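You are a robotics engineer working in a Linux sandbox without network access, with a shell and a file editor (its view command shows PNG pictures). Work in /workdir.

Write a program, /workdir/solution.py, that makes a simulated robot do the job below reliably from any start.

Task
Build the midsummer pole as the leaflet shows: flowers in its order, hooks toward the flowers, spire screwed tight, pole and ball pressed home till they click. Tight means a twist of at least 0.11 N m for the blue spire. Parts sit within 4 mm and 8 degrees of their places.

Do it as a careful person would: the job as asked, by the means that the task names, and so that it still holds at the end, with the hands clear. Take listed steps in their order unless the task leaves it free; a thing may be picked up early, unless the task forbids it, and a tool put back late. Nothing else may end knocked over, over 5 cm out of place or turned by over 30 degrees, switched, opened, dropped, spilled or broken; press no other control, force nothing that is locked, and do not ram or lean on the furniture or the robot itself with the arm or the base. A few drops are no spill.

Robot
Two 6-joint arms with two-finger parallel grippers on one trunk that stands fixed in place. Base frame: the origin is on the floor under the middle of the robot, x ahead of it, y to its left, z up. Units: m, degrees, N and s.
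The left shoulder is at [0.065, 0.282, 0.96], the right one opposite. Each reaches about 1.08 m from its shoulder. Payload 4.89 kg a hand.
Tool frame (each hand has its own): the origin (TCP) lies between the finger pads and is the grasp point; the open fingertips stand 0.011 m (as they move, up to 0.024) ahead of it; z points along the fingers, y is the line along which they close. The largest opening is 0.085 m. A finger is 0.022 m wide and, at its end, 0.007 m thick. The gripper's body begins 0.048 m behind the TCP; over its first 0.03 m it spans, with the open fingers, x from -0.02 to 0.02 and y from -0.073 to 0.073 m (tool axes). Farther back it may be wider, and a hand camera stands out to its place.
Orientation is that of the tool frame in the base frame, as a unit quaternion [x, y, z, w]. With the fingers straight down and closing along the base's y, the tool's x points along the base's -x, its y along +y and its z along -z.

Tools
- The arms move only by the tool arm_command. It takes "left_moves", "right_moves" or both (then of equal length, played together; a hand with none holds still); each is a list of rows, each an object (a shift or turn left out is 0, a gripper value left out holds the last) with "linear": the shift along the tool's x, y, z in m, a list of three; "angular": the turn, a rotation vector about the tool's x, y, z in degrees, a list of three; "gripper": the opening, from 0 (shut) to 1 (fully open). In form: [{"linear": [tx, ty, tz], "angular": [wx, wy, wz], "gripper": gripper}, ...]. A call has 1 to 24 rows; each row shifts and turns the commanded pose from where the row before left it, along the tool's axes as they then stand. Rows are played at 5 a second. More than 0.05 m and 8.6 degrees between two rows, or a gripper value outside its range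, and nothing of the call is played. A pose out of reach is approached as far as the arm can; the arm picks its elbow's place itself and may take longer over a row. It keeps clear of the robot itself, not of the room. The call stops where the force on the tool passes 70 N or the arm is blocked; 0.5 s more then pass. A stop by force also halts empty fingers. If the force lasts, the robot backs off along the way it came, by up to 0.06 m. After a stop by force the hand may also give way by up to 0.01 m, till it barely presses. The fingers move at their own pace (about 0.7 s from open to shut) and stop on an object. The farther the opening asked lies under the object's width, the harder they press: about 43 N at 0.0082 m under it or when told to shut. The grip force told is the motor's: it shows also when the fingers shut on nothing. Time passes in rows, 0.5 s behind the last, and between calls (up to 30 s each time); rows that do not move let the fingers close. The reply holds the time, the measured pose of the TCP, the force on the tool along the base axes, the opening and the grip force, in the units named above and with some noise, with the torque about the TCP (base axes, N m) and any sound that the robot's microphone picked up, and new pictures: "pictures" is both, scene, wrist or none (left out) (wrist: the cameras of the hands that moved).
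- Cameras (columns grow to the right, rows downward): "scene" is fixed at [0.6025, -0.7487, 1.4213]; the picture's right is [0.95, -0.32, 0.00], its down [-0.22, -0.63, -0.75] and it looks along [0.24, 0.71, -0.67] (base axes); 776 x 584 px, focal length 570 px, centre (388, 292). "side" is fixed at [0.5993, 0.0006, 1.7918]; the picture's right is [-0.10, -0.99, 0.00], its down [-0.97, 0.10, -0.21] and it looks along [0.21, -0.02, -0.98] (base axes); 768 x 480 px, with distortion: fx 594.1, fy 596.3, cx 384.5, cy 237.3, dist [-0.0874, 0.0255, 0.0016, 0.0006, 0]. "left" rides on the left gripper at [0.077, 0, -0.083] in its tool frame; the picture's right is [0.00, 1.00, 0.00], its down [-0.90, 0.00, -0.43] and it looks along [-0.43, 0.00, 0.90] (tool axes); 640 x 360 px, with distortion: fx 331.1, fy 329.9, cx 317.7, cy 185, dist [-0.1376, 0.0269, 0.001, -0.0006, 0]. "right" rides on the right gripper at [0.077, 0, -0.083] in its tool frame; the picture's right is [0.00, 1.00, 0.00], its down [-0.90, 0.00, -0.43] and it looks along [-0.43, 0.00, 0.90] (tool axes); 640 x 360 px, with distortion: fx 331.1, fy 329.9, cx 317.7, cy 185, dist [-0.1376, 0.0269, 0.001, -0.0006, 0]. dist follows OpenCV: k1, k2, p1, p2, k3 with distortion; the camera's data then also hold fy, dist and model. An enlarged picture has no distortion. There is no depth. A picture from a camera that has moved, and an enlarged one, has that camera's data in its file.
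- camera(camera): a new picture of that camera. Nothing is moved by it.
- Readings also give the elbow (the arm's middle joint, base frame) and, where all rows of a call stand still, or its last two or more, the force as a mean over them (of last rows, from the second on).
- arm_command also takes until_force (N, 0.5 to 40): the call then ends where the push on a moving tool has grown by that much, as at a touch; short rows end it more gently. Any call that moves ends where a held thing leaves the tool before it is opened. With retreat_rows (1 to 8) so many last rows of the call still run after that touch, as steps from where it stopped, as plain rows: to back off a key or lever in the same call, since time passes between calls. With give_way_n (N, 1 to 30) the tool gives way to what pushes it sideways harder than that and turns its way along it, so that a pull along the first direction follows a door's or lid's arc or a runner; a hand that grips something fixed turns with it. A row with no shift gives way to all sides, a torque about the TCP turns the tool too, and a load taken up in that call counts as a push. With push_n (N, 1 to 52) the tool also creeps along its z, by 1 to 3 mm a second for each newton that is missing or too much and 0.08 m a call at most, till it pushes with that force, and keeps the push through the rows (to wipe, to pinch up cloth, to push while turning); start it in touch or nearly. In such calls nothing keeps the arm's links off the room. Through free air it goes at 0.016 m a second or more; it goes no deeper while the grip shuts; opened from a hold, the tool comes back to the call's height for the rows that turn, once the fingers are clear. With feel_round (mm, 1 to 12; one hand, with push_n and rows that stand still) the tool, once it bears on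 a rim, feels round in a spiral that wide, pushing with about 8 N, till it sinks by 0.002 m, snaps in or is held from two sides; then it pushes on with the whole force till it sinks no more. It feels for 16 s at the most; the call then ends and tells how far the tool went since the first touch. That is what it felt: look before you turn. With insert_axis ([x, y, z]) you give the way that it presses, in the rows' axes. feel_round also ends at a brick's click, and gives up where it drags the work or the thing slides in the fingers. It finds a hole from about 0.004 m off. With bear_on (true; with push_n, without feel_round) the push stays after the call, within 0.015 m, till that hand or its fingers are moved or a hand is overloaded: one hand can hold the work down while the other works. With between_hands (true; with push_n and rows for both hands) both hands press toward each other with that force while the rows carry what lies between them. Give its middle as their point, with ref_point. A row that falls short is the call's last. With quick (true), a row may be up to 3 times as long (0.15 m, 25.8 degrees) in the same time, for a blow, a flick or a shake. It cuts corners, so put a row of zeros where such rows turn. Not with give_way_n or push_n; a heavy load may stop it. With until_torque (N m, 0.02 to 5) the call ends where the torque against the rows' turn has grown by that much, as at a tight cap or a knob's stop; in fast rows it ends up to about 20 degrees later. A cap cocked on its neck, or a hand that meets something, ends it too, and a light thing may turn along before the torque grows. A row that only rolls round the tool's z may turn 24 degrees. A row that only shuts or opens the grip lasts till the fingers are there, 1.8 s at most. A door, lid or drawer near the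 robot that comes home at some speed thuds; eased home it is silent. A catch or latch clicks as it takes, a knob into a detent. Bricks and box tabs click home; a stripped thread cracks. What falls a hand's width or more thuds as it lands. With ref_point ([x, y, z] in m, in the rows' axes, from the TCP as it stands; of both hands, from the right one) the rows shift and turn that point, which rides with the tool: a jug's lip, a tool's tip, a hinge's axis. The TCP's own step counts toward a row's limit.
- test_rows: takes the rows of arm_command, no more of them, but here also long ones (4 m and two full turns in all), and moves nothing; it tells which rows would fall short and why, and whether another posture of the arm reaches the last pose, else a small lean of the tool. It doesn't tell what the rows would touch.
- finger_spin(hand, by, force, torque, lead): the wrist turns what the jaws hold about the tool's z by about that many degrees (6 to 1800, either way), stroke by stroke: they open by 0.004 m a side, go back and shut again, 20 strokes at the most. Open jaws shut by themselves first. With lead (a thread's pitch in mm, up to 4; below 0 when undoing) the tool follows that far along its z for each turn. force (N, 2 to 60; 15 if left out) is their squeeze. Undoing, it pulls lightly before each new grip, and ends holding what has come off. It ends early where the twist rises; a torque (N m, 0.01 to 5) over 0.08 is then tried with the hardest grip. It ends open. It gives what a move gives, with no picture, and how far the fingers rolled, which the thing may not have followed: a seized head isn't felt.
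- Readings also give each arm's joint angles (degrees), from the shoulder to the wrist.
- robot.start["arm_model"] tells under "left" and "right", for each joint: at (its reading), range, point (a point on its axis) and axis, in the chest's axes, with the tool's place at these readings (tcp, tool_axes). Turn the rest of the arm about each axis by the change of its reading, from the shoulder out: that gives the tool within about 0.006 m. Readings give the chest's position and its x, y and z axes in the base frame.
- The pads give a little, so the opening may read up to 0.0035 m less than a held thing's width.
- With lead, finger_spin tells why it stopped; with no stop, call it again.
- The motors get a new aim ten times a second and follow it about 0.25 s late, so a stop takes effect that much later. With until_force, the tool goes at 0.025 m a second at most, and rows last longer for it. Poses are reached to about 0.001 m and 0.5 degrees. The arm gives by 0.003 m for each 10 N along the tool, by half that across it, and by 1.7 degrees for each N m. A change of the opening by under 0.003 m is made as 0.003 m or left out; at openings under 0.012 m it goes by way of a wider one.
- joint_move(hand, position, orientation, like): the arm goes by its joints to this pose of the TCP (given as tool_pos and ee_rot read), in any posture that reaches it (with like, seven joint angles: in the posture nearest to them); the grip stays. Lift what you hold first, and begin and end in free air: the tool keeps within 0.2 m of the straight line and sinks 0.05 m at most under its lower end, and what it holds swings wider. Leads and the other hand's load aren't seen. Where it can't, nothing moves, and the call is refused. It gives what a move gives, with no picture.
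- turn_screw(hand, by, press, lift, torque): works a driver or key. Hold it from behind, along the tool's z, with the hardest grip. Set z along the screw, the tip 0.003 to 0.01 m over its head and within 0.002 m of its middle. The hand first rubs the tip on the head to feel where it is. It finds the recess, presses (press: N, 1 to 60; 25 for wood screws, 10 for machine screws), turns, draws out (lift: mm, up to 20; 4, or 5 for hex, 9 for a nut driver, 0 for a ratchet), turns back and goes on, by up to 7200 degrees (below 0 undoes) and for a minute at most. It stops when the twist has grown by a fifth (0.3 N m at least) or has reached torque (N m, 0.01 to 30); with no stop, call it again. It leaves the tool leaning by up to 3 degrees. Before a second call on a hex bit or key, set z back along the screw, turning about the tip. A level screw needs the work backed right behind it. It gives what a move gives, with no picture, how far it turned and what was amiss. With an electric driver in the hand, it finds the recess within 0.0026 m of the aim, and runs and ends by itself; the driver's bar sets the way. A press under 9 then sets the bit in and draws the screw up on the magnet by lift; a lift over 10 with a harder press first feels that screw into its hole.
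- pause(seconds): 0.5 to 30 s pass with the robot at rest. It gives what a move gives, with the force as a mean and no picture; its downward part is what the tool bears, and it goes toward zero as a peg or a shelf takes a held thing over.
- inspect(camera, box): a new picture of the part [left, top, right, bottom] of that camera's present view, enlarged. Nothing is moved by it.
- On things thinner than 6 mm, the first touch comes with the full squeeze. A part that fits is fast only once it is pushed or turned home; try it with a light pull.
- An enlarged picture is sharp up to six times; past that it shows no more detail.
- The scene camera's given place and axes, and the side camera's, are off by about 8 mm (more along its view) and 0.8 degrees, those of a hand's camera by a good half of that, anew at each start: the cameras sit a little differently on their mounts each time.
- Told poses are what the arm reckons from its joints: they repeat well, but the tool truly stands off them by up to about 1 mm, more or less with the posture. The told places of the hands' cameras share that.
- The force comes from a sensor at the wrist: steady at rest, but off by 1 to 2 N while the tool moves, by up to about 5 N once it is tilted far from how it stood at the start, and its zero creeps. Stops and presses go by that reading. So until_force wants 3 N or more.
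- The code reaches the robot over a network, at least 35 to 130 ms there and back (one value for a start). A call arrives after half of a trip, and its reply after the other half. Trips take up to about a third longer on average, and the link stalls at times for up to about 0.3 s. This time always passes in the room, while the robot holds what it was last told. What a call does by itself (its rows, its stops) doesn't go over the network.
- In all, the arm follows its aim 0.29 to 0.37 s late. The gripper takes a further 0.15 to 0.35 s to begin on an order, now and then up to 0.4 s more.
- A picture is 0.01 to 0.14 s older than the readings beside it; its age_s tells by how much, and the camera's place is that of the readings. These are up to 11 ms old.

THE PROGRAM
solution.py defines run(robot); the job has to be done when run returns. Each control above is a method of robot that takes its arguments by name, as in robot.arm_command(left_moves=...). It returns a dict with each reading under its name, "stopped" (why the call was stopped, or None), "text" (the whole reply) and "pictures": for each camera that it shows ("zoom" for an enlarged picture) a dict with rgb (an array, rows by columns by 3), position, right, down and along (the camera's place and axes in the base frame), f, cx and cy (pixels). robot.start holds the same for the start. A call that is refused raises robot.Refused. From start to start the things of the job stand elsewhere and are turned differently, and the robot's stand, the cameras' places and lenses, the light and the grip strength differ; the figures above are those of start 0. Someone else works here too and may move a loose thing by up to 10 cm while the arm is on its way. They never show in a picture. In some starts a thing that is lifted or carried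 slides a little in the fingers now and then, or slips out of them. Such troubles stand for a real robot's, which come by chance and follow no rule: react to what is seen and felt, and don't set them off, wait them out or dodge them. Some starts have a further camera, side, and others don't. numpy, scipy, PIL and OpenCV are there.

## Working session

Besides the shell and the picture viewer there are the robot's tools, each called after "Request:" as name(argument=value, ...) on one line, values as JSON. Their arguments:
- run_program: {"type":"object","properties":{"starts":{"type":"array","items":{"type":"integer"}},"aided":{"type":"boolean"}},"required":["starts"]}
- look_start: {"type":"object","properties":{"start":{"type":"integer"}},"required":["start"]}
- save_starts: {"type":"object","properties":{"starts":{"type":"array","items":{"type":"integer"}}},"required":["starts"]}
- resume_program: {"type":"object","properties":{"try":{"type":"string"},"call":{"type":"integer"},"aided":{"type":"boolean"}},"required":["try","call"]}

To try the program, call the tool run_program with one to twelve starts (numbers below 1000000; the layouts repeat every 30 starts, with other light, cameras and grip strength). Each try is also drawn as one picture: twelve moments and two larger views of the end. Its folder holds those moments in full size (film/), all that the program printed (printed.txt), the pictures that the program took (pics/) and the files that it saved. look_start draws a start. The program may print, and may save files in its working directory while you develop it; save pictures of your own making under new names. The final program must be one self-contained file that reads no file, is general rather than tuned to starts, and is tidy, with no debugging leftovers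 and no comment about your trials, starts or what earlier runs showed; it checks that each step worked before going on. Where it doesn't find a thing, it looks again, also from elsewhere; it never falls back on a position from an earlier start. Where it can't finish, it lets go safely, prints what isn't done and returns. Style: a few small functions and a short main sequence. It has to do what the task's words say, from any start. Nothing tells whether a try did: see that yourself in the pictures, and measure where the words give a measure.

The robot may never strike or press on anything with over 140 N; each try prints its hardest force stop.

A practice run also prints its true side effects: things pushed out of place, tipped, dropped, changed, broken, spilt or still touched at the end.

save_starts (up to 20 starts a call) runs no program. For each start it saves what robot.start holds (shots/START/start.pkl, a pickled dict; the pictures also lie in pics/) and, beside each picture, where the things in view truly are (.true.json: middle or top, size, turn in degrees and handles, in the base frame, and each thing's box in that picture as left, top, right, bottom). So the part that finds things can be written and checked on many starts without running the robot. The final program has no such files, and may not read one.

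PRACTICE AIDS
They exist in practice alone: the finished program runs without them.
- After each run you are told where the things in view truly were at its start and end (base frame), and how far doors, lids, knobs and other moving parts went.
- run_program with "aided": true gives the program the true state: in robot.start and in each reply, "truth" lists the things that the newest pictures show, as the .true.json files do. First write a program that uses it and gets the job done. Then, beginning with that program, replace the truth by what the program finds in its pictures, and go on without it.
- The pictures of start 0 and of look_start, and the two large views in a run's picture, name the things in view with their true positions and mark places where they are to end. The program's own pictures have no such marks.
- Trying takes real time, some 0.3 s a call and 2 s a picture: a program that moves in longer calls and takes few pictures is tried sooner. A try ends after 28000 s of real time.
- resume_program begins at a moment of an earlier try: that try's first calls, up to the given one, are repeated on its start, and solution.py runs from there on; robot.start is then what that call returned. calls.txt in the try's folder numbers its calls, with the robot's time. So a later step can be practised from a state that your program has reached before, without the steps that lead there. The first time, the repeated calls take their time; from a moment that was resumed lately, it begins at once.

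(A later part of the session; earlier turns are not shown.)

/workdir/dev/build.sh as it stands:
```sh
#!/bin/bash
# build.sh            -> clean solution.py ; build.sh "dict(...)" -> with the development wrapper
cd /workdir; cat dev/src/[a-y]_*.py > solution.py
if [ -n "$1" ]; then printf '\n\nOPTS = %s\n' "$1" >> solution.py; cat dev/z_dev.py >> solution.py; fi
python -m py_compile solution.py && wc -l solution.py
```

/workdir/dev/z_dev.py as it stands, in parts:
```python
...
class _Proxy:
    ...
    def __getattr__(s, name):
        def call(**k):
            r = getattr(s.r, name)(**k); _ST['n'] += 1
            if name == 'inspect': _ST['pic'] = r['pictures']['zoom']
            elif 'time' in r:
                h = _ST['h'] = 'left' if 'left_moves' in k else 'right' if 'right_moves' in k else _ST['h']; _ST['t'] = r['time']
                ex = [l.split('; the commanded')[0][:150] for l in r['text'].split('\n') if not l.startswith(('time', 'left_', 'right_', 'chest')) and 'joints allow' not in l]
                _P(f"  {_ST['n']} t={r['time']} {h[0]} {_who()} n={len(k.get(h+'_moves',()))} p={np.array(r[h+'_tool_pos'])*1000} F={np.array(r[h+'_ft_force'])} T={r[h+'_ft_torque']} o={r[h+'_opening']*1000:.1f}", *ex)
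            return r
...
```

```bash
cd /workdir
for s in 28 29; do echo == $s; ls runs/035_start$s/film; ls runs/035_start$s/pics | grep png | tr '\n' ' ' | sed 's/_zoom.png//g'; echo; done; cat dev/mo.py; tail -5 runs/035_start29/calls.txt; cat runs/035_start29/pics/$(ls runs/035_start29/pics | grep json | tail -1)
```

```text
== 28
00_0s.png
01_35s.png
02_111s.png
03_159s.png
04_227s.png
05_329s.png
06_522s.png
07_727s.png
08_901s.png
09_1088s.png
10_1355s.png
11_1585s.png
000_left.png 000_right.png 000_scene.png 000_side.png 002 005 007 010 012 015 018 022 024 027 031 033 036 045 046 052 053 056 065 066 072 073 076 086 087 093 094 096 105 106 112 113 115 123 124 130 131 134 142 143 148 149 152 161 162 167 168 171 180 181 186 187 190 197 198 204 205 207 209 211 220 221 232 235 237 239 241 244 246 249 251 253 257 264 265 272 273 275 286 287 293 294 298 312 320 322 324 326 328 330 333 335 337 341 352 353 366 367 370 373 375 377 379 381 384 386 388 391 395 397 399 401 403 405 409 411 413 415 417 419 423 425 427 429 431 433 435 437 439 442 444 446 448 450 452 454 456 459 463 465 467 469 471 473 475 477 480 483 485 487 490 492 494 497 499 501 504 507 509 511 513 515 517 519 521 524 526 528 530 532 534 536 538 541 544 546 548 550 553 555 557 559 561 563 565 569 571 573 575 578 580 582 585 587 589 592 594 596 599 601 603 605 607 609 611 613 615 618 620 623 626 628 631 634 636 638 
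== 29
00_0s.png
01_26s.png
02_90s.png
03_117s.png
04_168s.png
05_212s.png
06_307s.png
07_391s.png
08_560s.png
09_693s.png
10_915s.png
11_992s.png
000_left.png 000_right.png 000_scene.png 000_side.png 002 005 007 009 012 014 017 021 023 026 030 032 035 044 045 051 052 055 064 065 071 072 075 085 086 092 093 095 104 105 111 112 114 122 123 129 130 133 142 143 148 149 152 161 162 167 168 172 180 181 186 187 190 197 198 204 205 207 209 211 214 216 218 227 228 230 231 240 249 251 254 257 259 261 264 266 268 271 278 279 286 287 290 299 300 306 307 310 318 319 324 325 330 337 338 421 423 431 432 444 445 447 448 458 459 461 462 471 472 473 474 478 479 
import sys,glob,cv2,numpy as np
run,cols,*ns=sys.argv[1:]; cols=int(cols); ims=[]
for n in ns:
    r=run
    if ':' in n: r,n=n.split(':')
    f=glob.glob(f'/workdir/runs/{r}/v{int(n):03d}_*.jpg')[0]; im=cv2.imread(f); cv2.putText(im,f.split('/')[-1][:-4],(4,14),0,.5,(255,255,0),1); ims.append(im)
h=max(i.shape[0] for i in ims); w=max(i.shape[1] for i in ims); o=np.zeros(((len(ims)+cols-1)//cols*h,cols*w,3),np.uint8)
for k,i in enumerate(ims): o[k//cols*h:k//cols*h+i.shape[0],k%cols*w:k%cols*w+i.shape[1]]=i
cv2.imwrite('/workdir/dev/m1.png',o)
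435 980.6 s arm_command
436 984.4 s arm_command
437 985.9 s arm_command
438 988.2 s arm_command
439 991.7 s arm_command
{"position": [0.8568, 0.2412, 1.1721], "right": [0.9794, 0.202, -0.0024], "down": [0.0797, -0.3756, 0.9234], "along": [0.1856, -0.9046, -0.3839], "f": 911.0, "cx": 317.4, "cy": 180.8, "age_s": 0.028}
```

View /workdir/runs/035_start28/film.png

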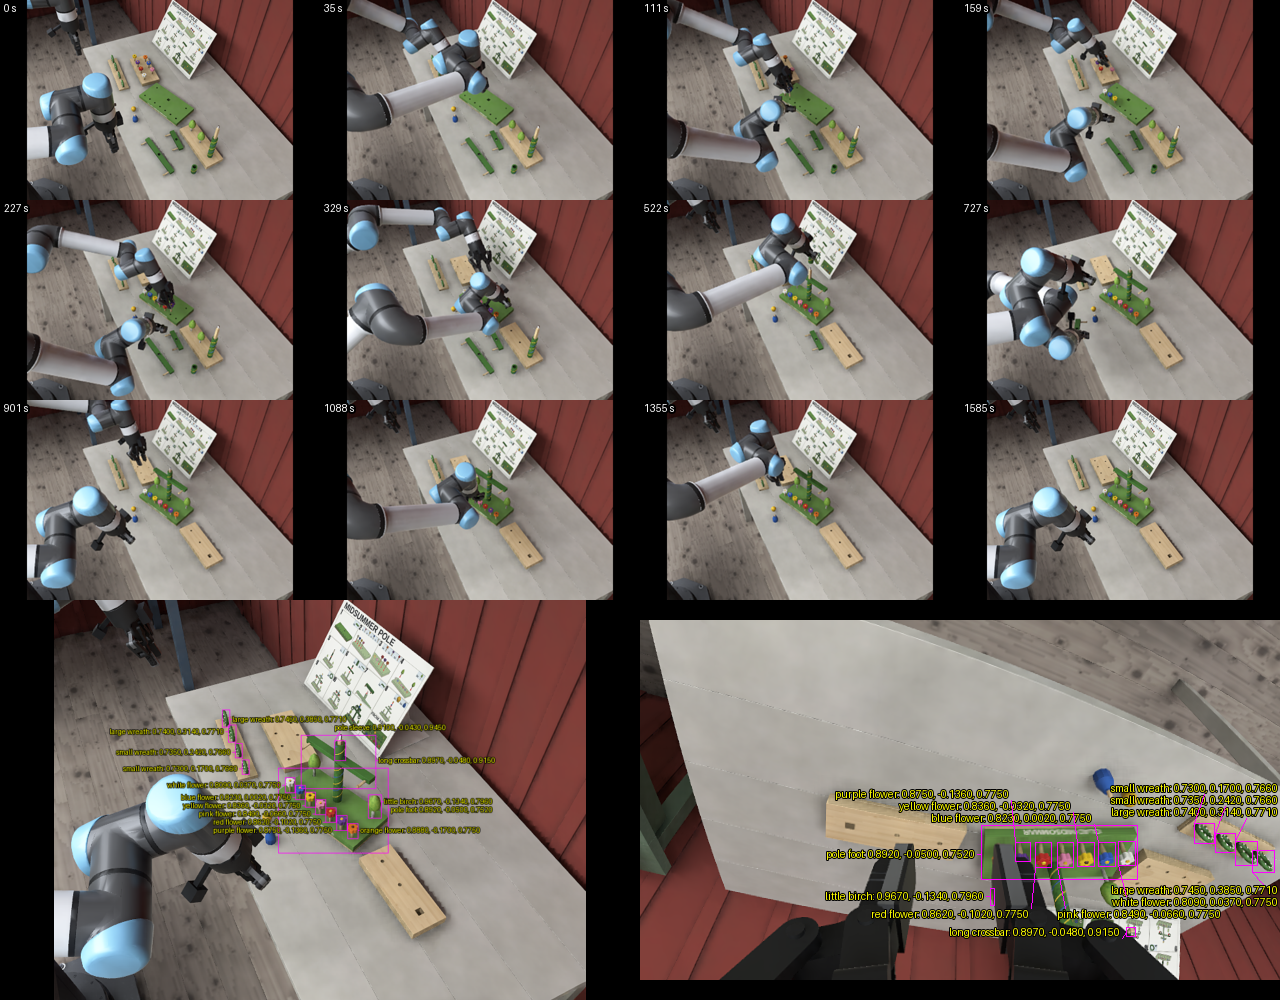

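View /workdir/runs/035_start29/film.png

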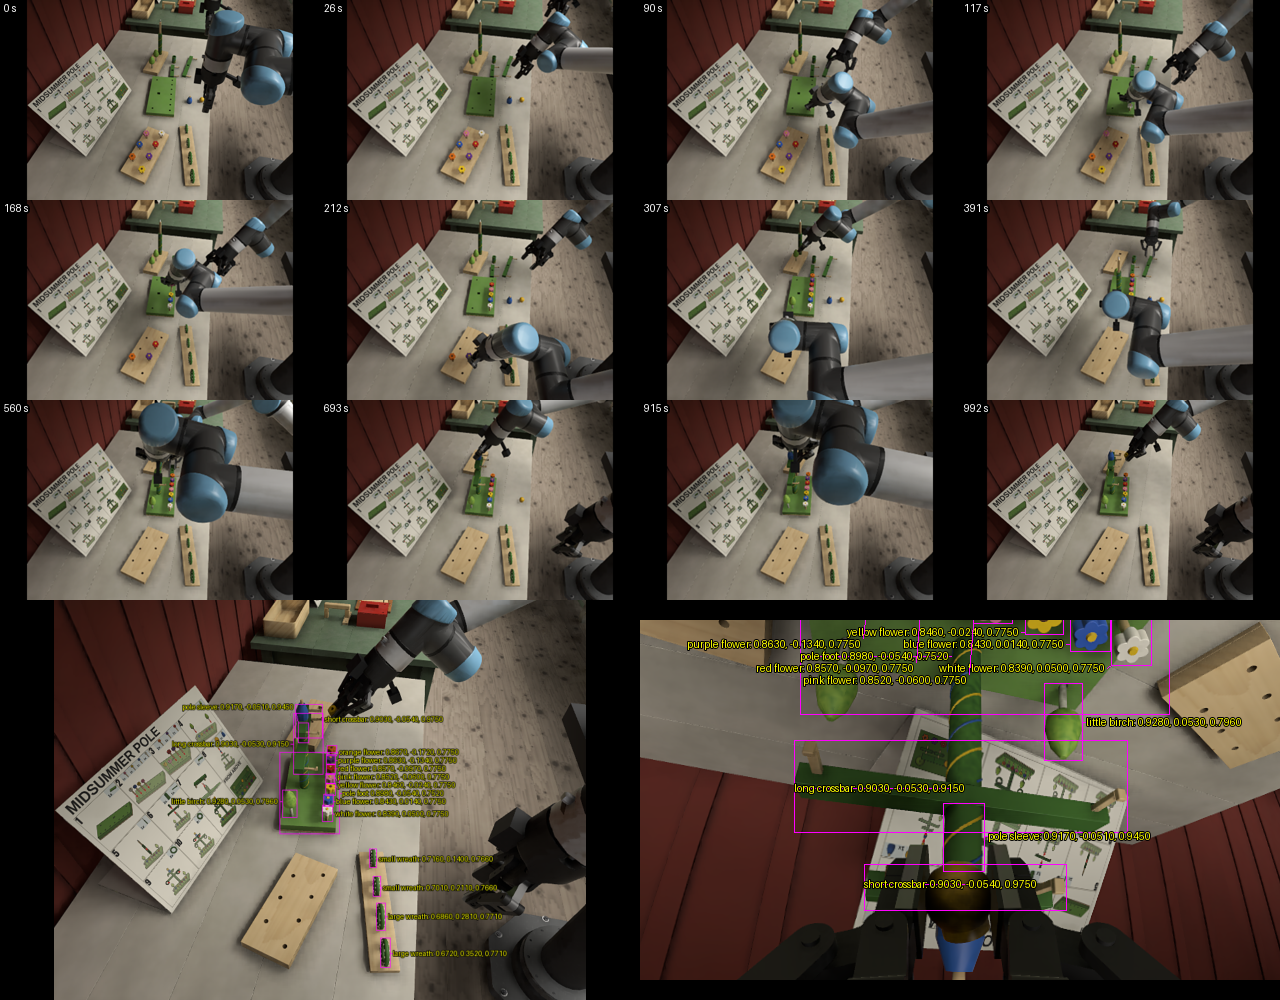

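```bash
cd /workdir; cat > dev/mz.py <<'EOF'
# mz.py RUN COLS n.. : montage of the program's own pictures of a clean run
import sys,glob,cv2,json,numpy as np
run,cols,*ns=sys.argv[1:]; cols=int(cols); ims=[]
for n in ns:
    f=f'/workdir/runs/{run}/pics/{int(n):03d}_zoom.png'; im=cv2.imread(f)[::-1,::-1].copy(); j=json.load(open(f[:-3]+'json'))
    cv2.putText(im,f"{n} {np.round(j['position'],2)}",(4,16),0,.55,(255,255,0),1); ims.append(im)
h=max(i.shape[0] for i in ims); w=max(i.shape[1] for i in ims); o=np.zeros(((len(ims)+cols-1)//cols*h,cols*w,3),np.uint8)
for k,i in enumerate(ims): o[k//cols*h:k//cols*h+i.shape[0],k%cols*w:k%cols*w+i.shape[1]]=i
cv2.imwrite('/workdir/dev/m1.png',o)
EOF
python dev/mz.py 035_start29 3 421 423 431 432 444 445 447 448 458 459 461 462; sed -n 375,439p runs/035_start29/calls.txt | awk '{printf "%s:%.1f%s ", $1, $2-p, ($4=="inspect"?"i":""); p=$2}'
```

```text
375:808.6i 376:3.4 377:0.0i 378:1.9 379:3.2 380:1.5 381:1.4 382:4.9 383:3.5 384:0.0i 385:0.1i 386:1.7 387:2.0 388:17.3 389:1.4 390:15.6 391:3.8 392:3.9 393:3.8 394:1.5 395:1.4 396:0.1i 397:0.0i 398:1.4 399:0.1i 400:0.0i 401:1.8 402:2.3 403:17.3 404:3.8 405:3.8 406:3.9 407:1.4 408:1.2 409:0.1i 410:0.1i 411:1.3 412:0.1i 413:0.1i 414:1.8 415:2.6 416:12.3 417:3.8 418:3.8 419:3.9 420:1.4 421:1.5 422:0.0i 423:0.1i 424:0.1i 425:0.1i 426:1.9 427:1.4 428:1.2 429:0.1i 430:0.1i 431:1.7 432:2.8 433:12.6 434:3.8 435:3.9 436:3.8 437:1.5 438:2.3 439:3.5 
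```

View /workdir/dev/m1.png

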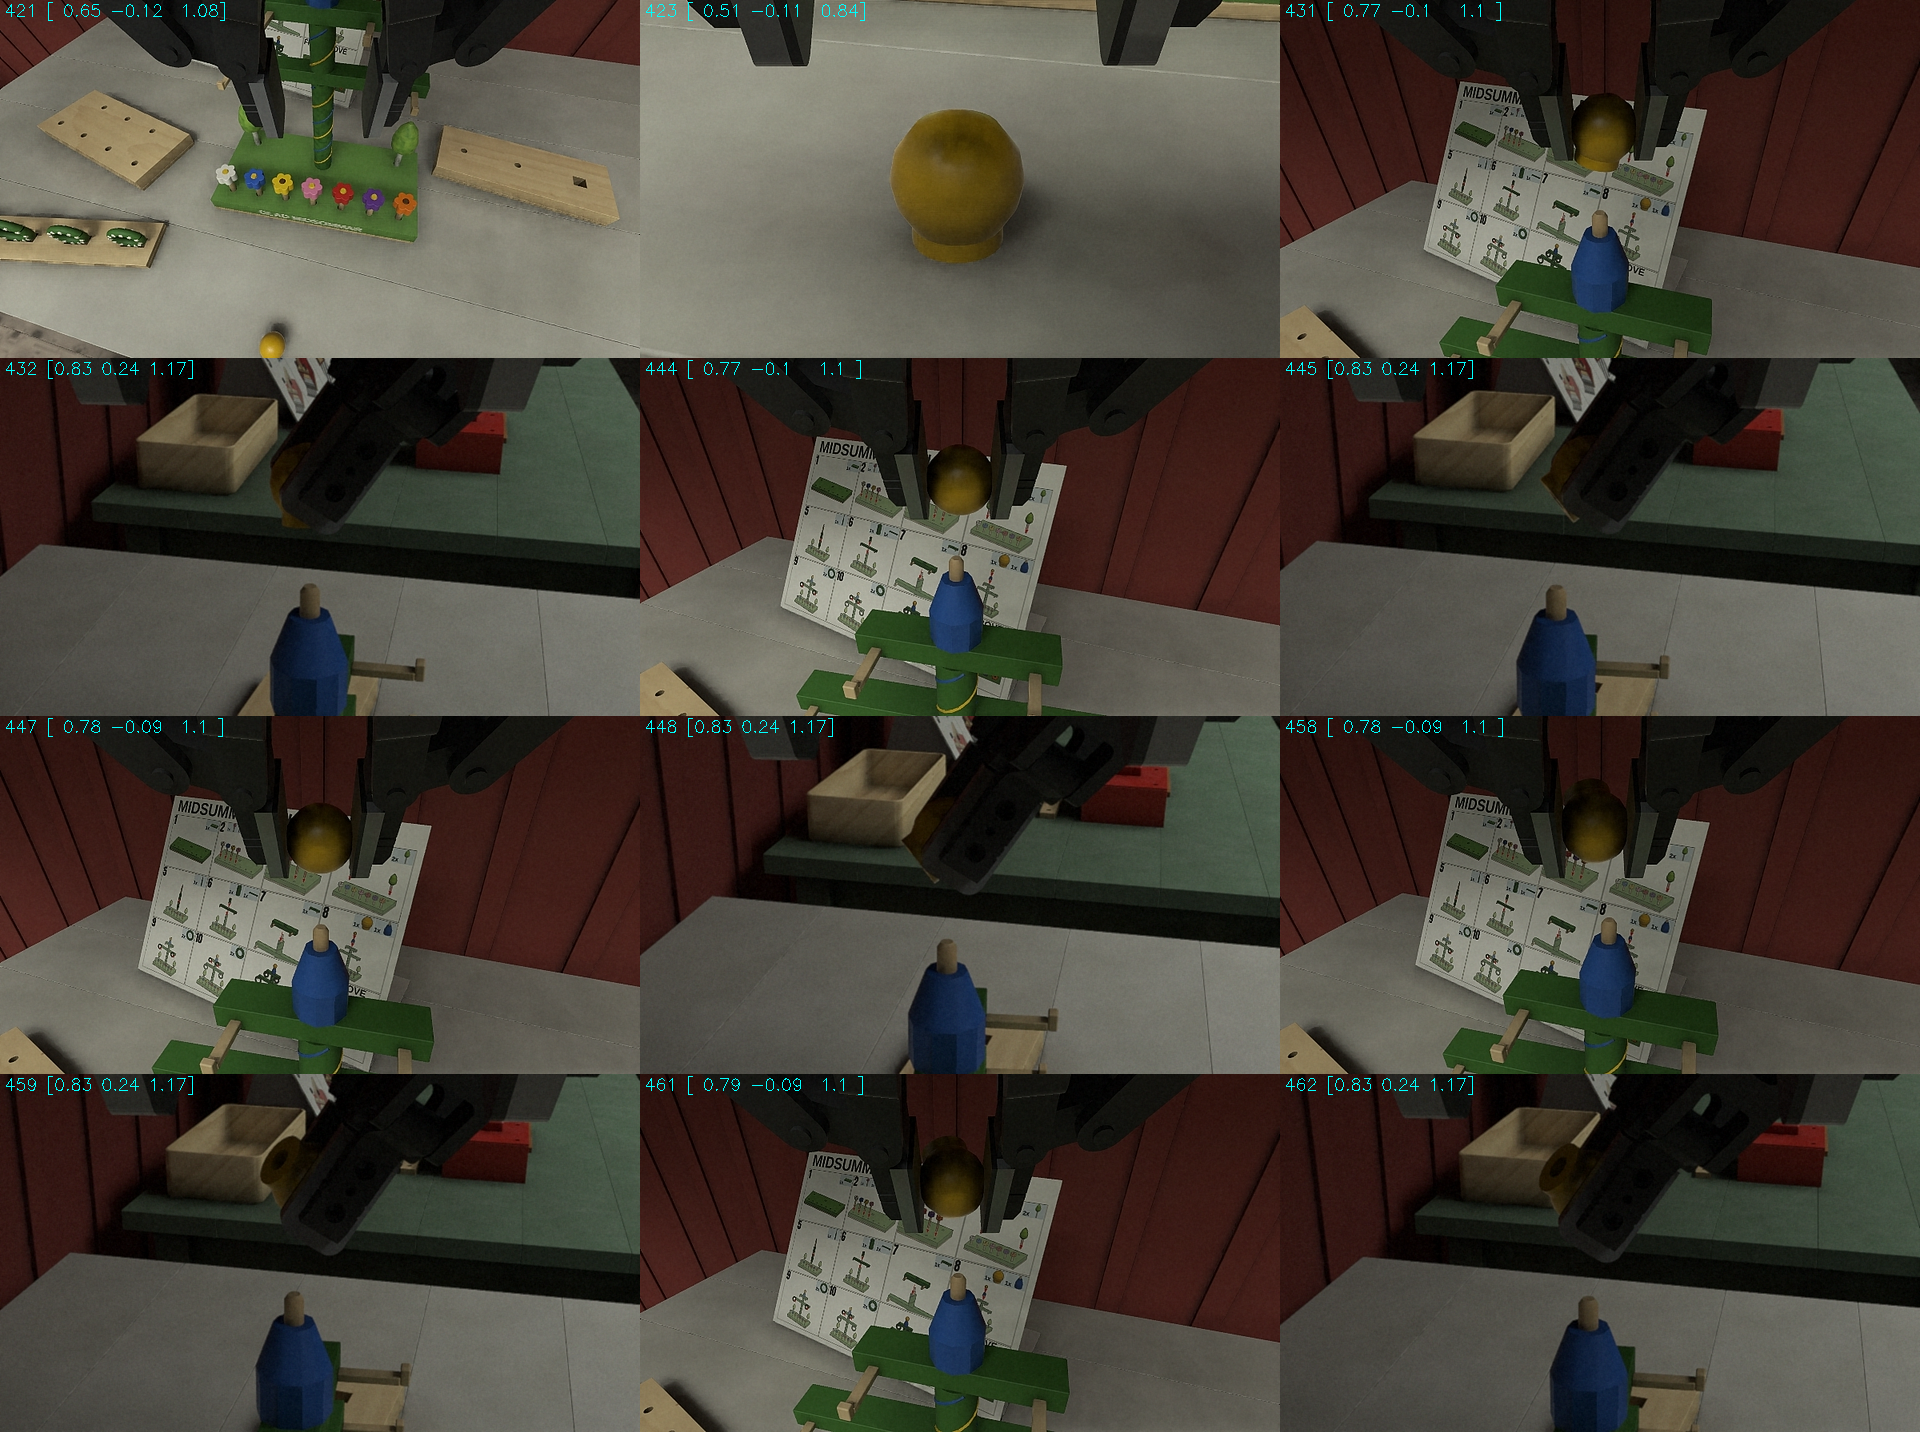

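```bash
cd /workdir; python dev/mz.py 035_start29 3 230 231 240 249 251 264 266 268 271; sed -n 175,250p runs/035_start29/calls.txt | awk '{printf "%s:%.1f%s ", $1, $2-p, ($4=="inspect"?"i":""); p=$2}'; cp dev/m1.png dev/m2.png; python dev/mz.py 035_start28 3 298 312 320 333 335 337 341 352 353 366 367 370; echo;  sed -n 255,345p runs/035_start28/calls.txt | awk '{printf "%s:%.1f%s ", $1, $2-p, ($4=="inspect"?"i":""); p=$2}'
```

```text
175:334.8 176:0.1i 177:2.9 178:0.0i 179:2.3 180:0.1i 181:5.7 182:0.1i 183:2.7 184:0.0i 185:2.1 186:0.1i 187:2.1 188:3.2 189:1.3 190:1.4 191:4.1 192:5.0 193:3.7 194:0.1i 195:0.1i 196:1.6 197:0.1i 198:0.0i 199:2.0 200:4.2 201:3.1 202:1.2 203:1.3 204:5.7 205:2.0 206:0.1i 207:1.5 208:3.2 209:1.2 210:1.5 211:1.4 212:1.3 213:1.2 214:3.1 215:0.0i 216:2.9 217:0.1i 218:1.9 219:0.0i 220:5.6 221:2.2 222:0.0i 223:2.9 224:0.1i 225:1.9 226:0.0i 227:28.3 228:0.1i 229:3.5 230:0.0i 231:3.0 232:0.0i 233:18.2 234:0.0i 235:1.6 236:3.2 237:1.4 238:1.5 239:4.9 240:3.2 241:0.1i 242:0.1i 243:2.6 244:5.4 245:2.2 246:1.2 247:1.4 248:0.1i 249:0.1i 250:6.3 
255:556.3 256:1.5 257:0.1i 258:13.5 259:3.4 260:1.3 261:1.5 262:4.8 263:3.7 264:1.3 265:1.5 266:3.4 267:7.1 268:4.1 269:0.9 270:0.1i 271:1.3 272:1.1 273:1.5 274:1.6 275:6.5 276:3.5 277:0.0i 278:2.8 279:0.1i 280:2.0 281:0.1i 282:2.1 283:0.1i 284:3.0 285:0.1i 286:1.9 287:0.1i 288:22.9 289:0.1i 290:3.6 291:0.0i 292:3.0 293:0.1i 294:13.4 295:6.1 296:3.5 297:0.1i 298:1.5 299:3.3 300:1.5 301:1.5 302:1.4 303:6.6 304:1.0 305:0.9 306:2.3 307:0.1i 308:0.1i 309:2.3 310:0.9 311:0.9 312:5.6 313:5.5 314:5.5 315:0.9 316:1.3 317:0.9 318:5.8 319:1.5 320:0.1i 321:0.1i 322:5.8 323:2.1 324:0.1i 325:5.8 326:2.7 327:0.1i 328:2.7 329:0.1i 330:2.0 331:0.1i 332:2.9 333:0.1i 334:2.8 335:0.1i 336:2.0 337:0.0i 338:23.8 339:0.1i 340:3.6 341:0.0i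 342:2.8 343:2.9 344:0.1i 345:11.6 
```

View /workdir/dev/m2.png

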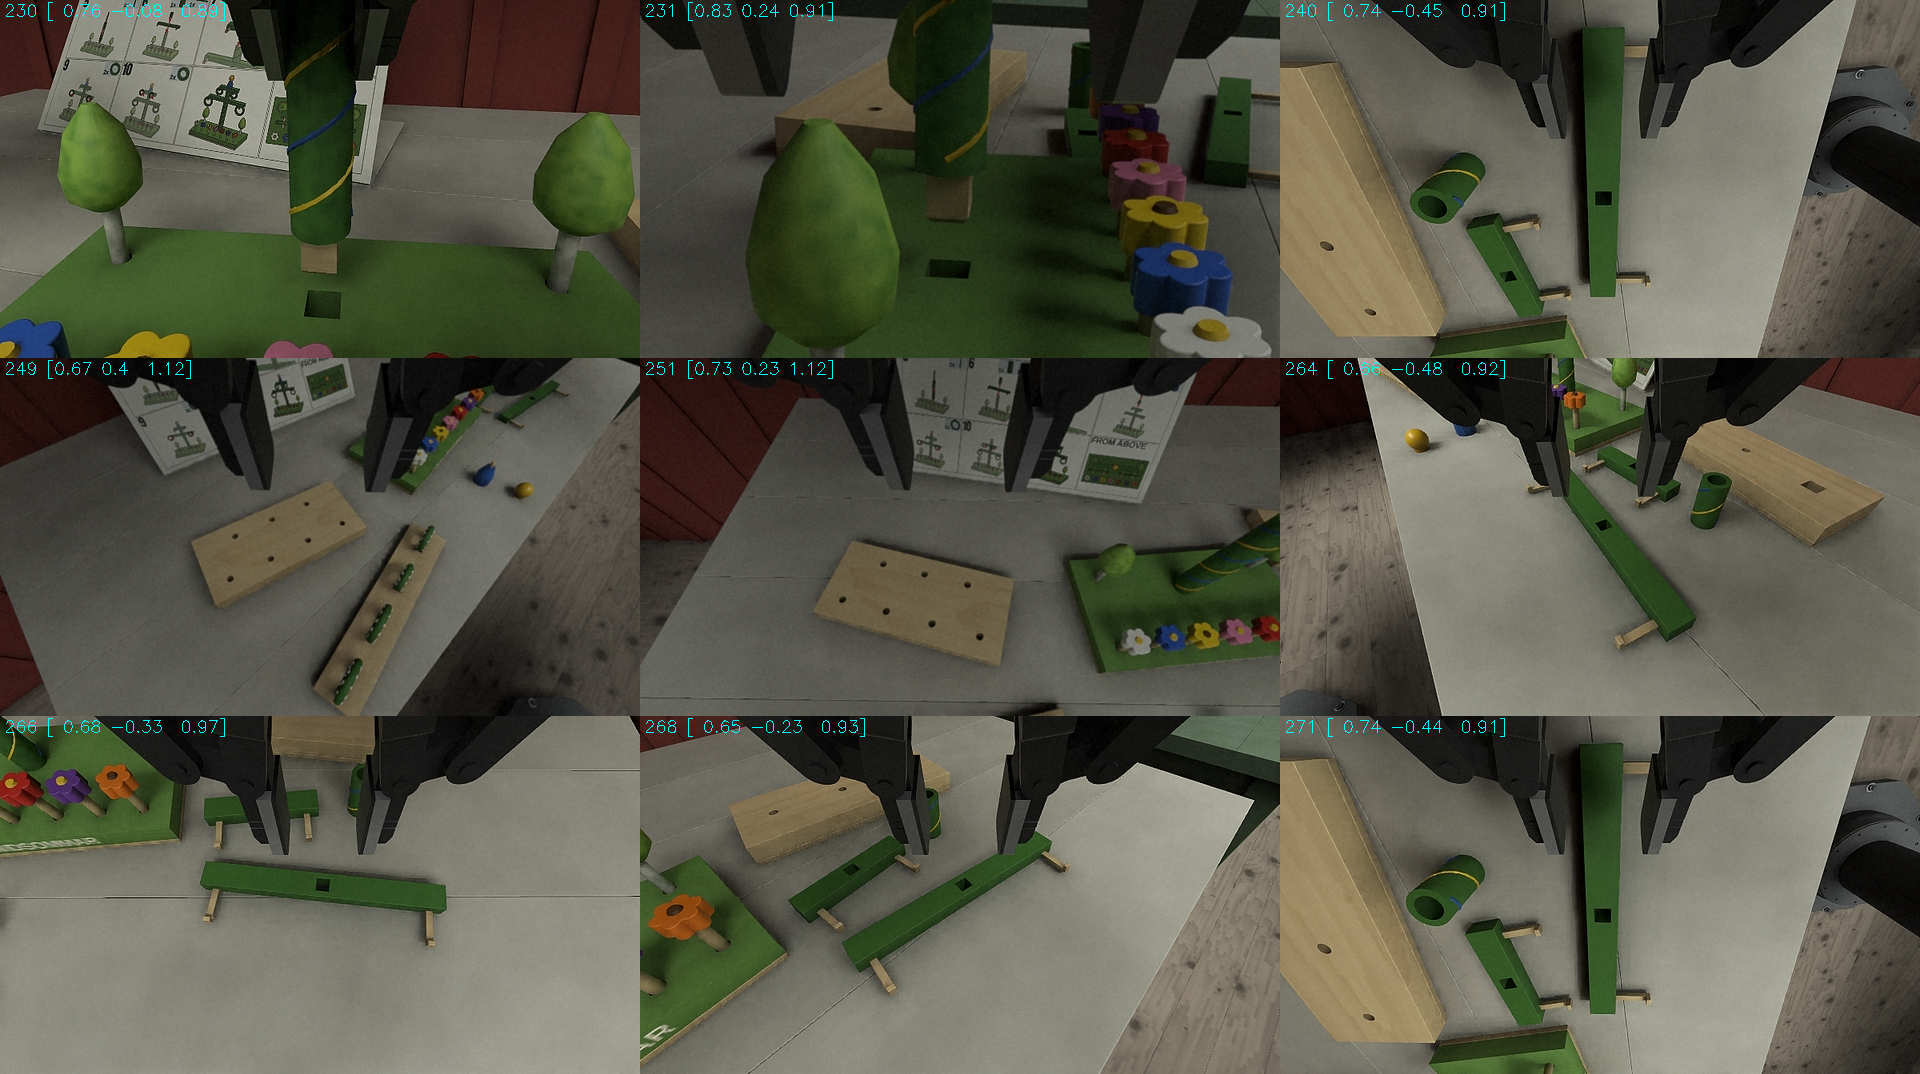

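View /workdir/dev/m1.png

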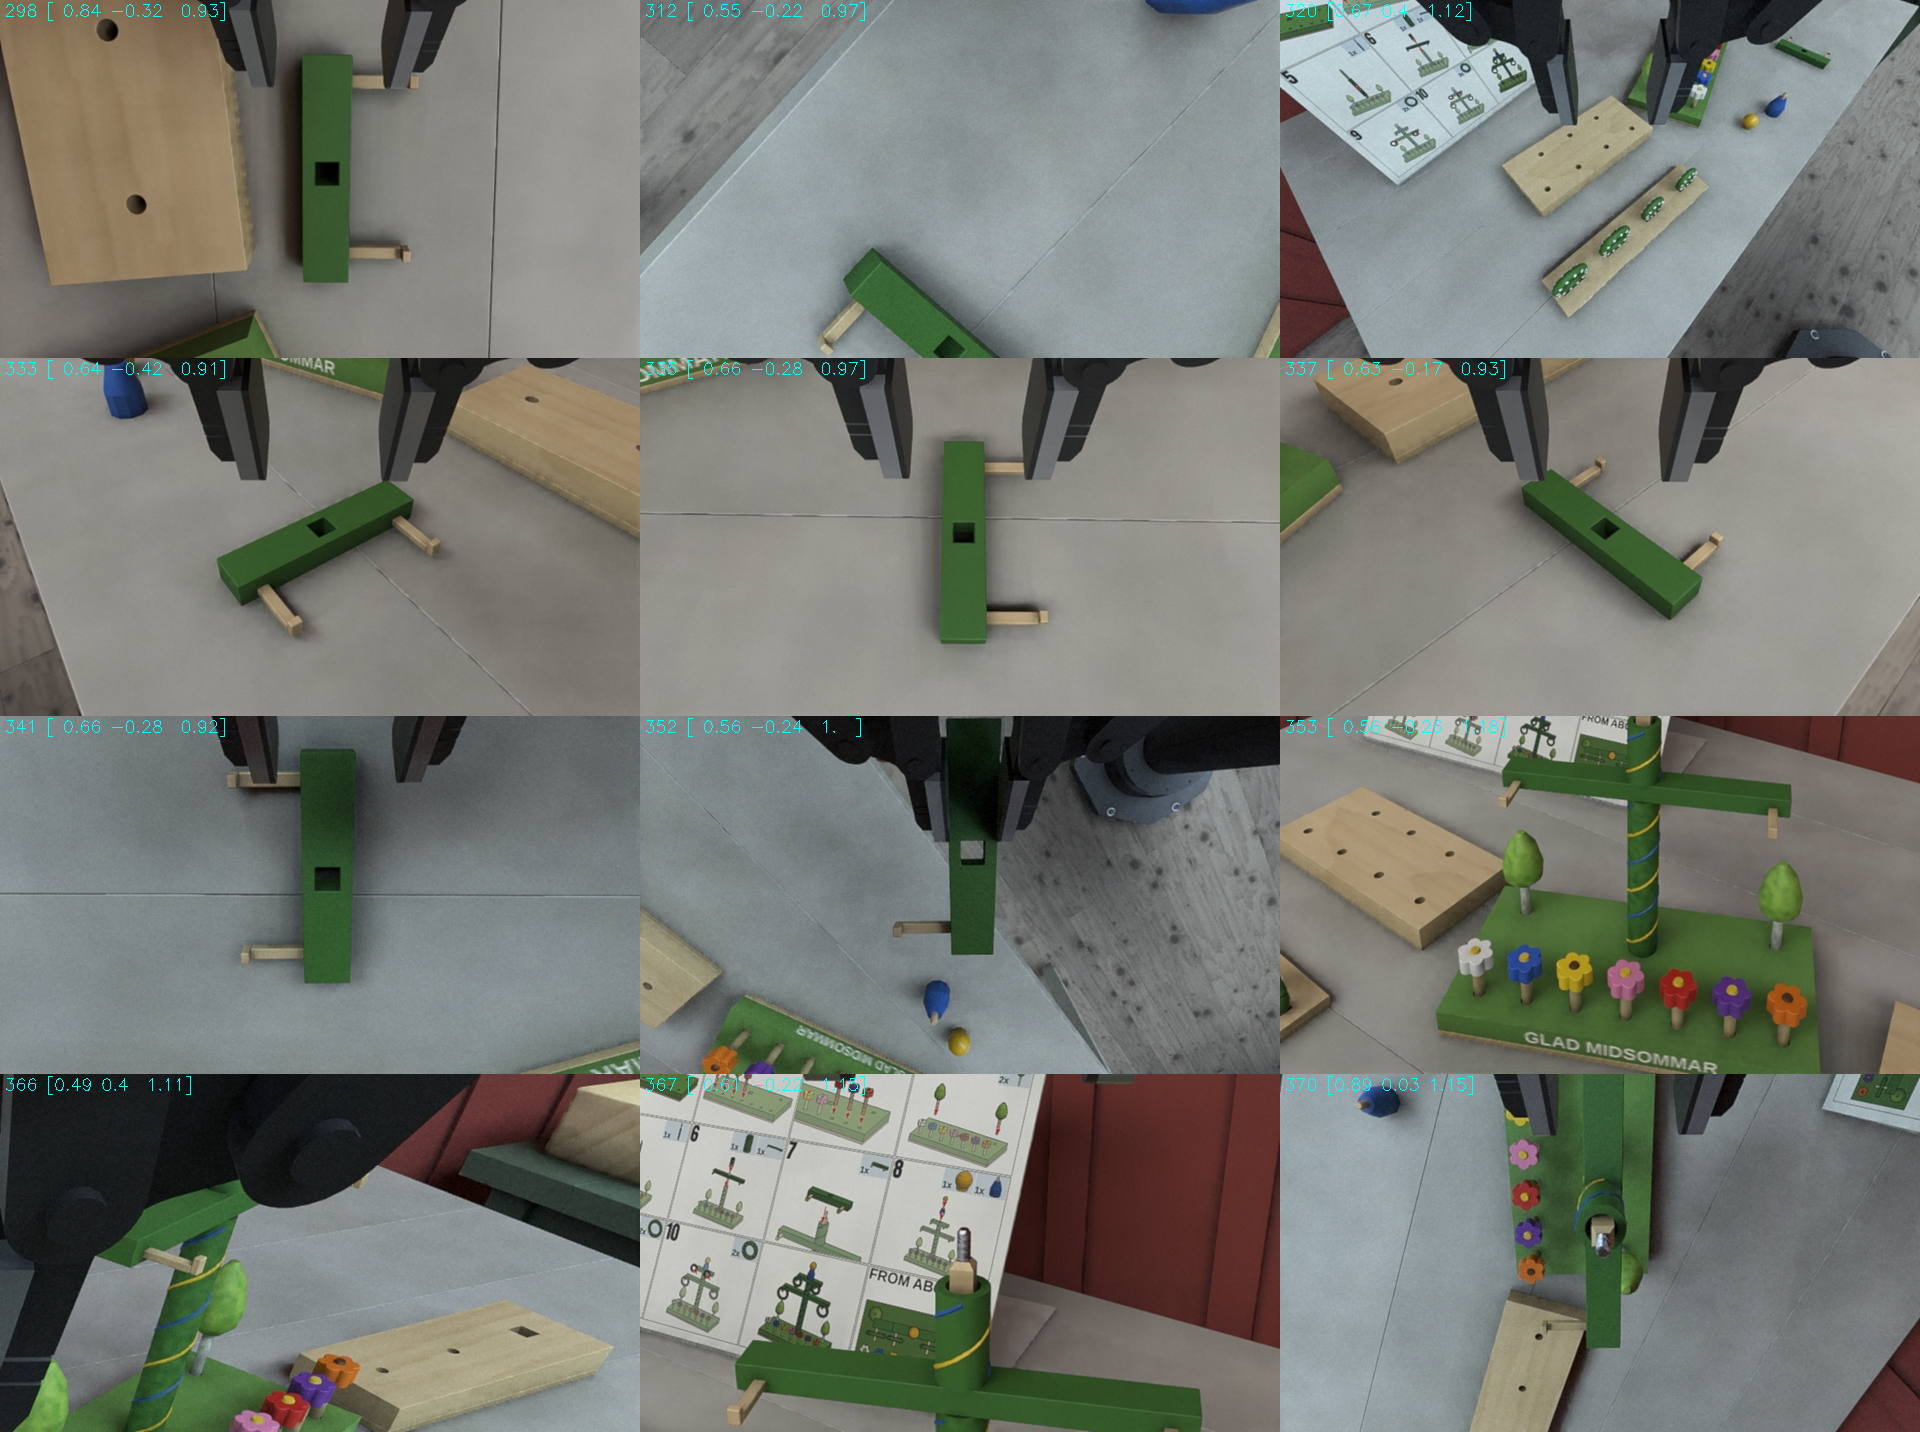

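```bash
cd /workdir; cat dev/fake.py; cat dev/o.sh; dev/build.sh "dict(stop='ball')"; sed -i "s/and 'joints allow' not in l\]/]/" solution.py; grep -c 'joints allow' solution.py; grep -h -o -i "row[^.]*short[^.]*\." runs/03[0-2]_*/out.txt | sed 's/[0-9.]\+/N/g' | sort | uniq -c | sort -rn | head
```

```text
# kinematic dry run: no pictures, parts known exactly.  args: run dirs (state file) or shot numbers
exec(open('/workdir/dev/tv.py').read())
def layout(s):
    T=things(s); out={}; P=lambda t,z,x=0:shift(*t['centre'][:2],z)@turn('z',t['yaw']+90)@shift(x)
    S=pickle.load(open(f'/workdir/shots/{s}/start.pkl','rb'))
    w={'large':[],'small':[]}; racks=[None]*3; fl=[]
    for t in T:
        n=t['name']
        if 'flower' in n: out[n]=P(t,.746); fl.append(out[n])
        elif 'wreath' in n: w[n.split()[0]].append(P(t,.746))
        elif 'crossbar' in n: out[n.split()[0]+' bar']=P(t,.74,.015)
        elif 'sleeve' in n: out['sleeve']=P(t,.74)
        elif 'foot' in n: out['foot']=P(t,.74,.02)
        elif 'birch' in n: B=P(t,.746); out['left birch']=B; out['right birch']=B@shift(0,-.075); out['pole']=B@shift(0,-.155); racks[1]=B@shift(0,-.08,-.006)
    for k in w:
        for side,p in zip(('left','right'),w[k]): out[f'{k} {side} wreath']=p
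    out['spire']=shift(.69,-.07,.74); out['ball']=shift(.70,.02,.74)
    return S,out,racks
def from_run(name):
    d=f'/workdir/runs/{name}'; S=pickle.load(open(sorted(glob.glob(d+'/state*.pkl'))[0],'rb'))
    racks=S['racks'] if isinstance(S['racks'],list) else pickle.load(open(d+'/racks.pkl','rb'))
    return pickle.load(open(d+'/start.pkl','rb')),{k:v[0] for k,v in S['parts'].items()},racks
class Fake:
    class Refused(Exception): pass
    def __init__(s,S): s.start=S; s.r={k:v for k,v in S.items() if k.startswith(('left_','right_'))}; s.t=0; s.tw=0; s.bad=set()
    def arm_command(s,**k):
        h='left' if 'left_moves' in k else 'right'; arm=B.arms[h=='right']; P=arm.pose; s.t+=.6
        for r in k[h+'_moves']:
            assert norm(r['linear'])<=.05 and norm(r['angular'])<=8.6,r
            P=P@nudge(np.r_[r['linear'],np.radians(r['angular'])]); s.t+=max(.2,norm(r['linear'])/.025*('until_force' in k))
            if 'gripper' in r: s.r[h+'_opening']=r['gripper']*.085 or arm.grip.width*MM; s.t+=.5
            st,roll,pts=arm.posture(P); o=B.other(arm); d=norm(pts[:,None]-o.posture(o.pose)[2],axis=2).min()
            if st>.812: s.bad.add(f'reach {h} {CUR.name}')
            if abs(roll)>172: s.bad.add(f'roll {h} {CUR.name}')
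            if d<.16: s.bad.add(f'arms {h} {CUR.name}')
            g=gap(B.obstacles(without=CUR),P,gripper_boxes(round(s.r[h+'_opening']/MM))); s.g=min(s.g,g)
        s.r[h+'_tool_pos']=P[:3,3]; s.r[h+'_ee_rot']=Rotation.from_matrix(P[:3,:3]).as_quat()
        if 'until_torque' in k:
            s.tw+=1
            if s.tw>2: return dict(s.r,stopped='x',text='')
        if len(k[h+'_moves'])==2 and s.tw>2: return dict(s.r,stopped=None,text='',**{h+'_ft_torque':[0,0,.3]})
        return dict(s.r,stopped=None,text='heard: snap'*(k.get('until_force',0)>17))
Arm.view=lambda *a:None
fit_resting=lambda k,g,v,*a:Match(g,np.array([99]),np.array([99]))
measure=lambda b,a,p:(watch(b,a,p),a.pose@inv(a.hold) if a.part else p.seat)[1]
def desc(P): z=P[:3,2]; return '%.0f/%.0f%s'%(heading(z),np.degrees(np.arccos(np.clip(-z[2],-1,1))),'^'*int(P[2,0]>0))
Bench.find_foot=lambda *a:None
_pick=grasp
def grasp(b,p):
    r=_pick(b,p); LOG.append(f"{p.name[:7]}:{r.arm.side[0]} c{r.cost:.0f} {desc(p.pose@r.take)}>{desc((p.seat if r.stopover is None else r.stopover)@r.hold)}"+('' if r.stopover is None else f' via {r.stopover[:2,3].round(2)} yaw{yaw_of(r.stopover):.0f} up{r.stopover[2,2]:.0f}')); return r
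def setup(s):
    global B,R,CUR,LOG
    S,out,racks=from_run(s) if '_' in s else layout(int(s)); R=Fake(S); B=Bench(R); LOG=[]; CUR=B.foot; R.g=1
    for v in B.overviews(): pass
    for arm in B.arms:
        for az,t in CALIBRATION: B.look(arm,apply(out['foot'],(-.02,0,.024)),.32,az,t)
    for r,x in zip(B.racks,racks): r.found=x
    for p in [B.foot]+B.parts: p.found=out.get(p.name)
if __name__=='__main__':
  for s in sys.argv[1:]:
    t0=time.time(); setup(s)
    for CUR in B.parts:
        if CUR.found is None: continue
        R.g=1
        try: install(B,CUR); LOG[-1]+=f' g{R.g*1000:.0f}'
        except Mishap as e: LOG.append(f'!!{e}'); CUR.placed=True
    stand_back(B)
    print(s,f'sim {R.t:.0f} cpu {time.time()-t0:.0f}',R.bad,' | '.join(LOG),flush=True)
#!/bin/bash
# o.sh RUN [from-pattern] [to-pattern] : condensed log
sed -n "/${2:-==}/,/${3:-END}/p" /workdir/runs/$1/out.txt | grep -v "fit [a-z]* \[[0-9]*\] " | grep -v "   plan.*cpu XX" | sed -e 's/stopped in row \([0-9]*\) ([a-z]* hand): the force on the tool changed by as much as was asked/FSTOP\1/' -e 's/stopped in row \([0-9]*\) ([a-z]* hand)/STOP\1/' -e 's/the [a-z]* tool went since the first touch/went/' -e 's/<install//' -e 's/  */ /g' | cut -c1-200
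1393 solution.py
0
     28 row N (row N: joint N at its end (N is at the shoulder); short by N
```

Request:
run_program(starts=[28,29])

```text
start 28: the program ran to its end; ended at 1706 s after 631 calls; force stops 0; side effects: mp bar short on the floor; picture: runs/036_start28/film.png
truly, at the start (base frame, m): pole foot middle [0.892, -0.05, 0.752], turned -69.0 degrees; long crossbar middle [0.713, -0.315, 0.747], turned -82.0 degrees; large wreath middle [0.745, 0.385, 0.771], turned -94.0 degrees; large wreath middle [0.74, 0.314, 0.771], turned -94.0 degrees; short crossbar middle [0.822, -0.274, 0.747], turned -92.0 degrees; small wreath middle [0.735, 0.242, 0.766], turned -94.0 degrees; small wreath middle [0.73, 0.17, 0.766], turned -94.0 degrees; pole sleeve middle [0.832, -0.448, 0.763], turned -112.0 degrees; white flower middle [0.854, 0.151, 0.775], turned -94.0 degrees; blue flower middle [0.917, 0.234, 0.775], turned -94.0 degrees; yellow flower middle [0.864, 0.324, 0.775], turned -94.0 degrees; pink flower middle [0.913, 0.176, 0.775], turned -94.0 degrees; red flower middle [0.857, 0.208, 0.775], turned -94.0 degrees; purple flower middle [0.861, 0.266, 0.775], turned -94.0 degrees; orange flower middle [0.921, 0.292, 0.775], turned -94.0 degrees; little birch middle [0.922, -0.266, 0.796], turned -87.0 degrees
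truly, at the end (base frame, m): pole foot middle [0.892, -0.05, 0.752], turned -69.0 degrees; long crossbar middle [0.897, -0.048, 0.915], turned -70.0 degrees; large wreath middle [0.745, 0.385, 0.771], turned -94.0 degrees; large wreath middle [0.74, 0.314, 0.771], turned -94.0 degrees; short crossbar middle [0.244, -0.164, 0.048], turned 160.0 degrees; small wreath middle [0.735, 0.242, 0.766], turned -94.0 degrees; small wreath middle [0.73, 0.17, 0.766], turned -94.0 degrees; pole sleeve middle [0.909, -0.044, 0.945], turned -77.0 degrees; white flower middle [0.81, 0.037, 0.775], turned -129.0 degrees; blue flower middle [0.823, 0.003, 0.775], turned -132.0 degrees; yellow flower middle [0.835, -0.032, 0.775], turned -132.0 degrees; pink flower middle [0.849, -0.067, 0.775], turned -130.0 degrees; red flower middle [0.862, -0.101, 0.775], turned -131.0 degrees; purple flower middle [0.875, -0.136, 0.775], turned -132.0 degrees; orange flower middle [0.889, -0.17, 0.775], turned -131.0 degrees; little birch middle [0.889, 0.06, 0.796], turned -66.0 degrees
Trouble: the fingers missed the short bar.
Trouble: the short bar is not seen.
Trouble: the short bar is not found.
Trouble: the short bar is not found.
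Trouble: the short bar is not found.
Stopped: the short bar could not be mounted. Not done: short bar, spire, ball, large left wreath, large right wreath, small left wreath, small right wreath

start 29: the program ran to its end; ended at 1051 s after 475 calls; force stops 0; side effects: none; picture: runs/036_start29/film.png
truly, at the start (base frame, m): pole foot middle [0.864, -0.059, 0.752], turned -84.0 degrees; long crossbar middle [0.742, -0.341, 0.747], turned -97.0 degrees; large wreath middle [0.672, 0.352, 0.771], turned -78.0 degrees; large wreath middle [0.686, 0.281, 0.771], turned -78.0 degrees; short crossbar middle [0.829, -0.277, 0.747], turned -84.0 degrees; small wreath middle [0.701, 0.211, 0.766], turned -78.0 degrees; small wreath middle [0.716, 0.14, 0.766], turned -78.0 degrees; pole sleeve middle [0.849, -0.371, 0.763], turned -90.0 degrees; white flower middle [0.818, 0.206, 0.775], turned -104.0 degrees; blue flower middle [0.895, 0.277, 0.775], turned -104.0 degrees; yellow flower middle [0.859, 0.375, 0.775], turned -104.0 degrees; pink flower middle [0.881, 0.22, 0.775], turned -104.0 degrees; red flower middle [0.832, 0.262, 0.775], turned -104.0 degrees; purple flower middle [0.846, 0.319, 0.775], turned -104.0 degrees; orange flower middle [0.909, 0.333, 0.775], turned -104.0 degrees; little birch middle [0.966, -0.259, 0.796], turned -97.0 degrees
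truly, at the end (base frame, m): pole foot middle [0.88, -0.065, 0.752], turned -85.0 degrees; long crossbar middle [0.885, -0.064, 0.915], turned -85.0 degrees; large wreath middle [0.672, 0.352, 0.771], turned -78.0 degrees; large wreath middle [0.686, 0.281, 0.771], turned -78.0 degrees; short crossbar middle [0.885, -0.065, 0.975], turned -86.0 degrees; small wreath middle [0.701, 0.211, 0.766], turned -78.0 degrees; small wreath middle [0.716, 0.14, 0.766], turned -78.0 degrees; pole sleeve middle [0.899, -0.063, 0.945], turned -48.0 degrees; white flower middle [0.837, 0.044, 0.773], turned -102.0 degrees; blue flower middle [0.829, 0.004, 0.775], turned -141.0 degrees; yellow flower middle [0.832, -0.033, 0.775], turned 151.0 degrees; pink flower middle [0.835, -0.069, 0.775], turned -141.0 degrees; red flower middle [0.838, -0.106, 0.775], turned -141.0 degrees; purple flower middle [0.842, -0.144, 0.775], turned -141.0 degrees; orange flower middle [0.845, -0.181, 0.775], turned 151.0 degrees; little birch middle [0.915, 0.04, 0.796], turned -74.0 degrees
Trouble: the right arm was stopped on its way.
Trouble: the ball did not click.
Trouble: the ball did not click.
```

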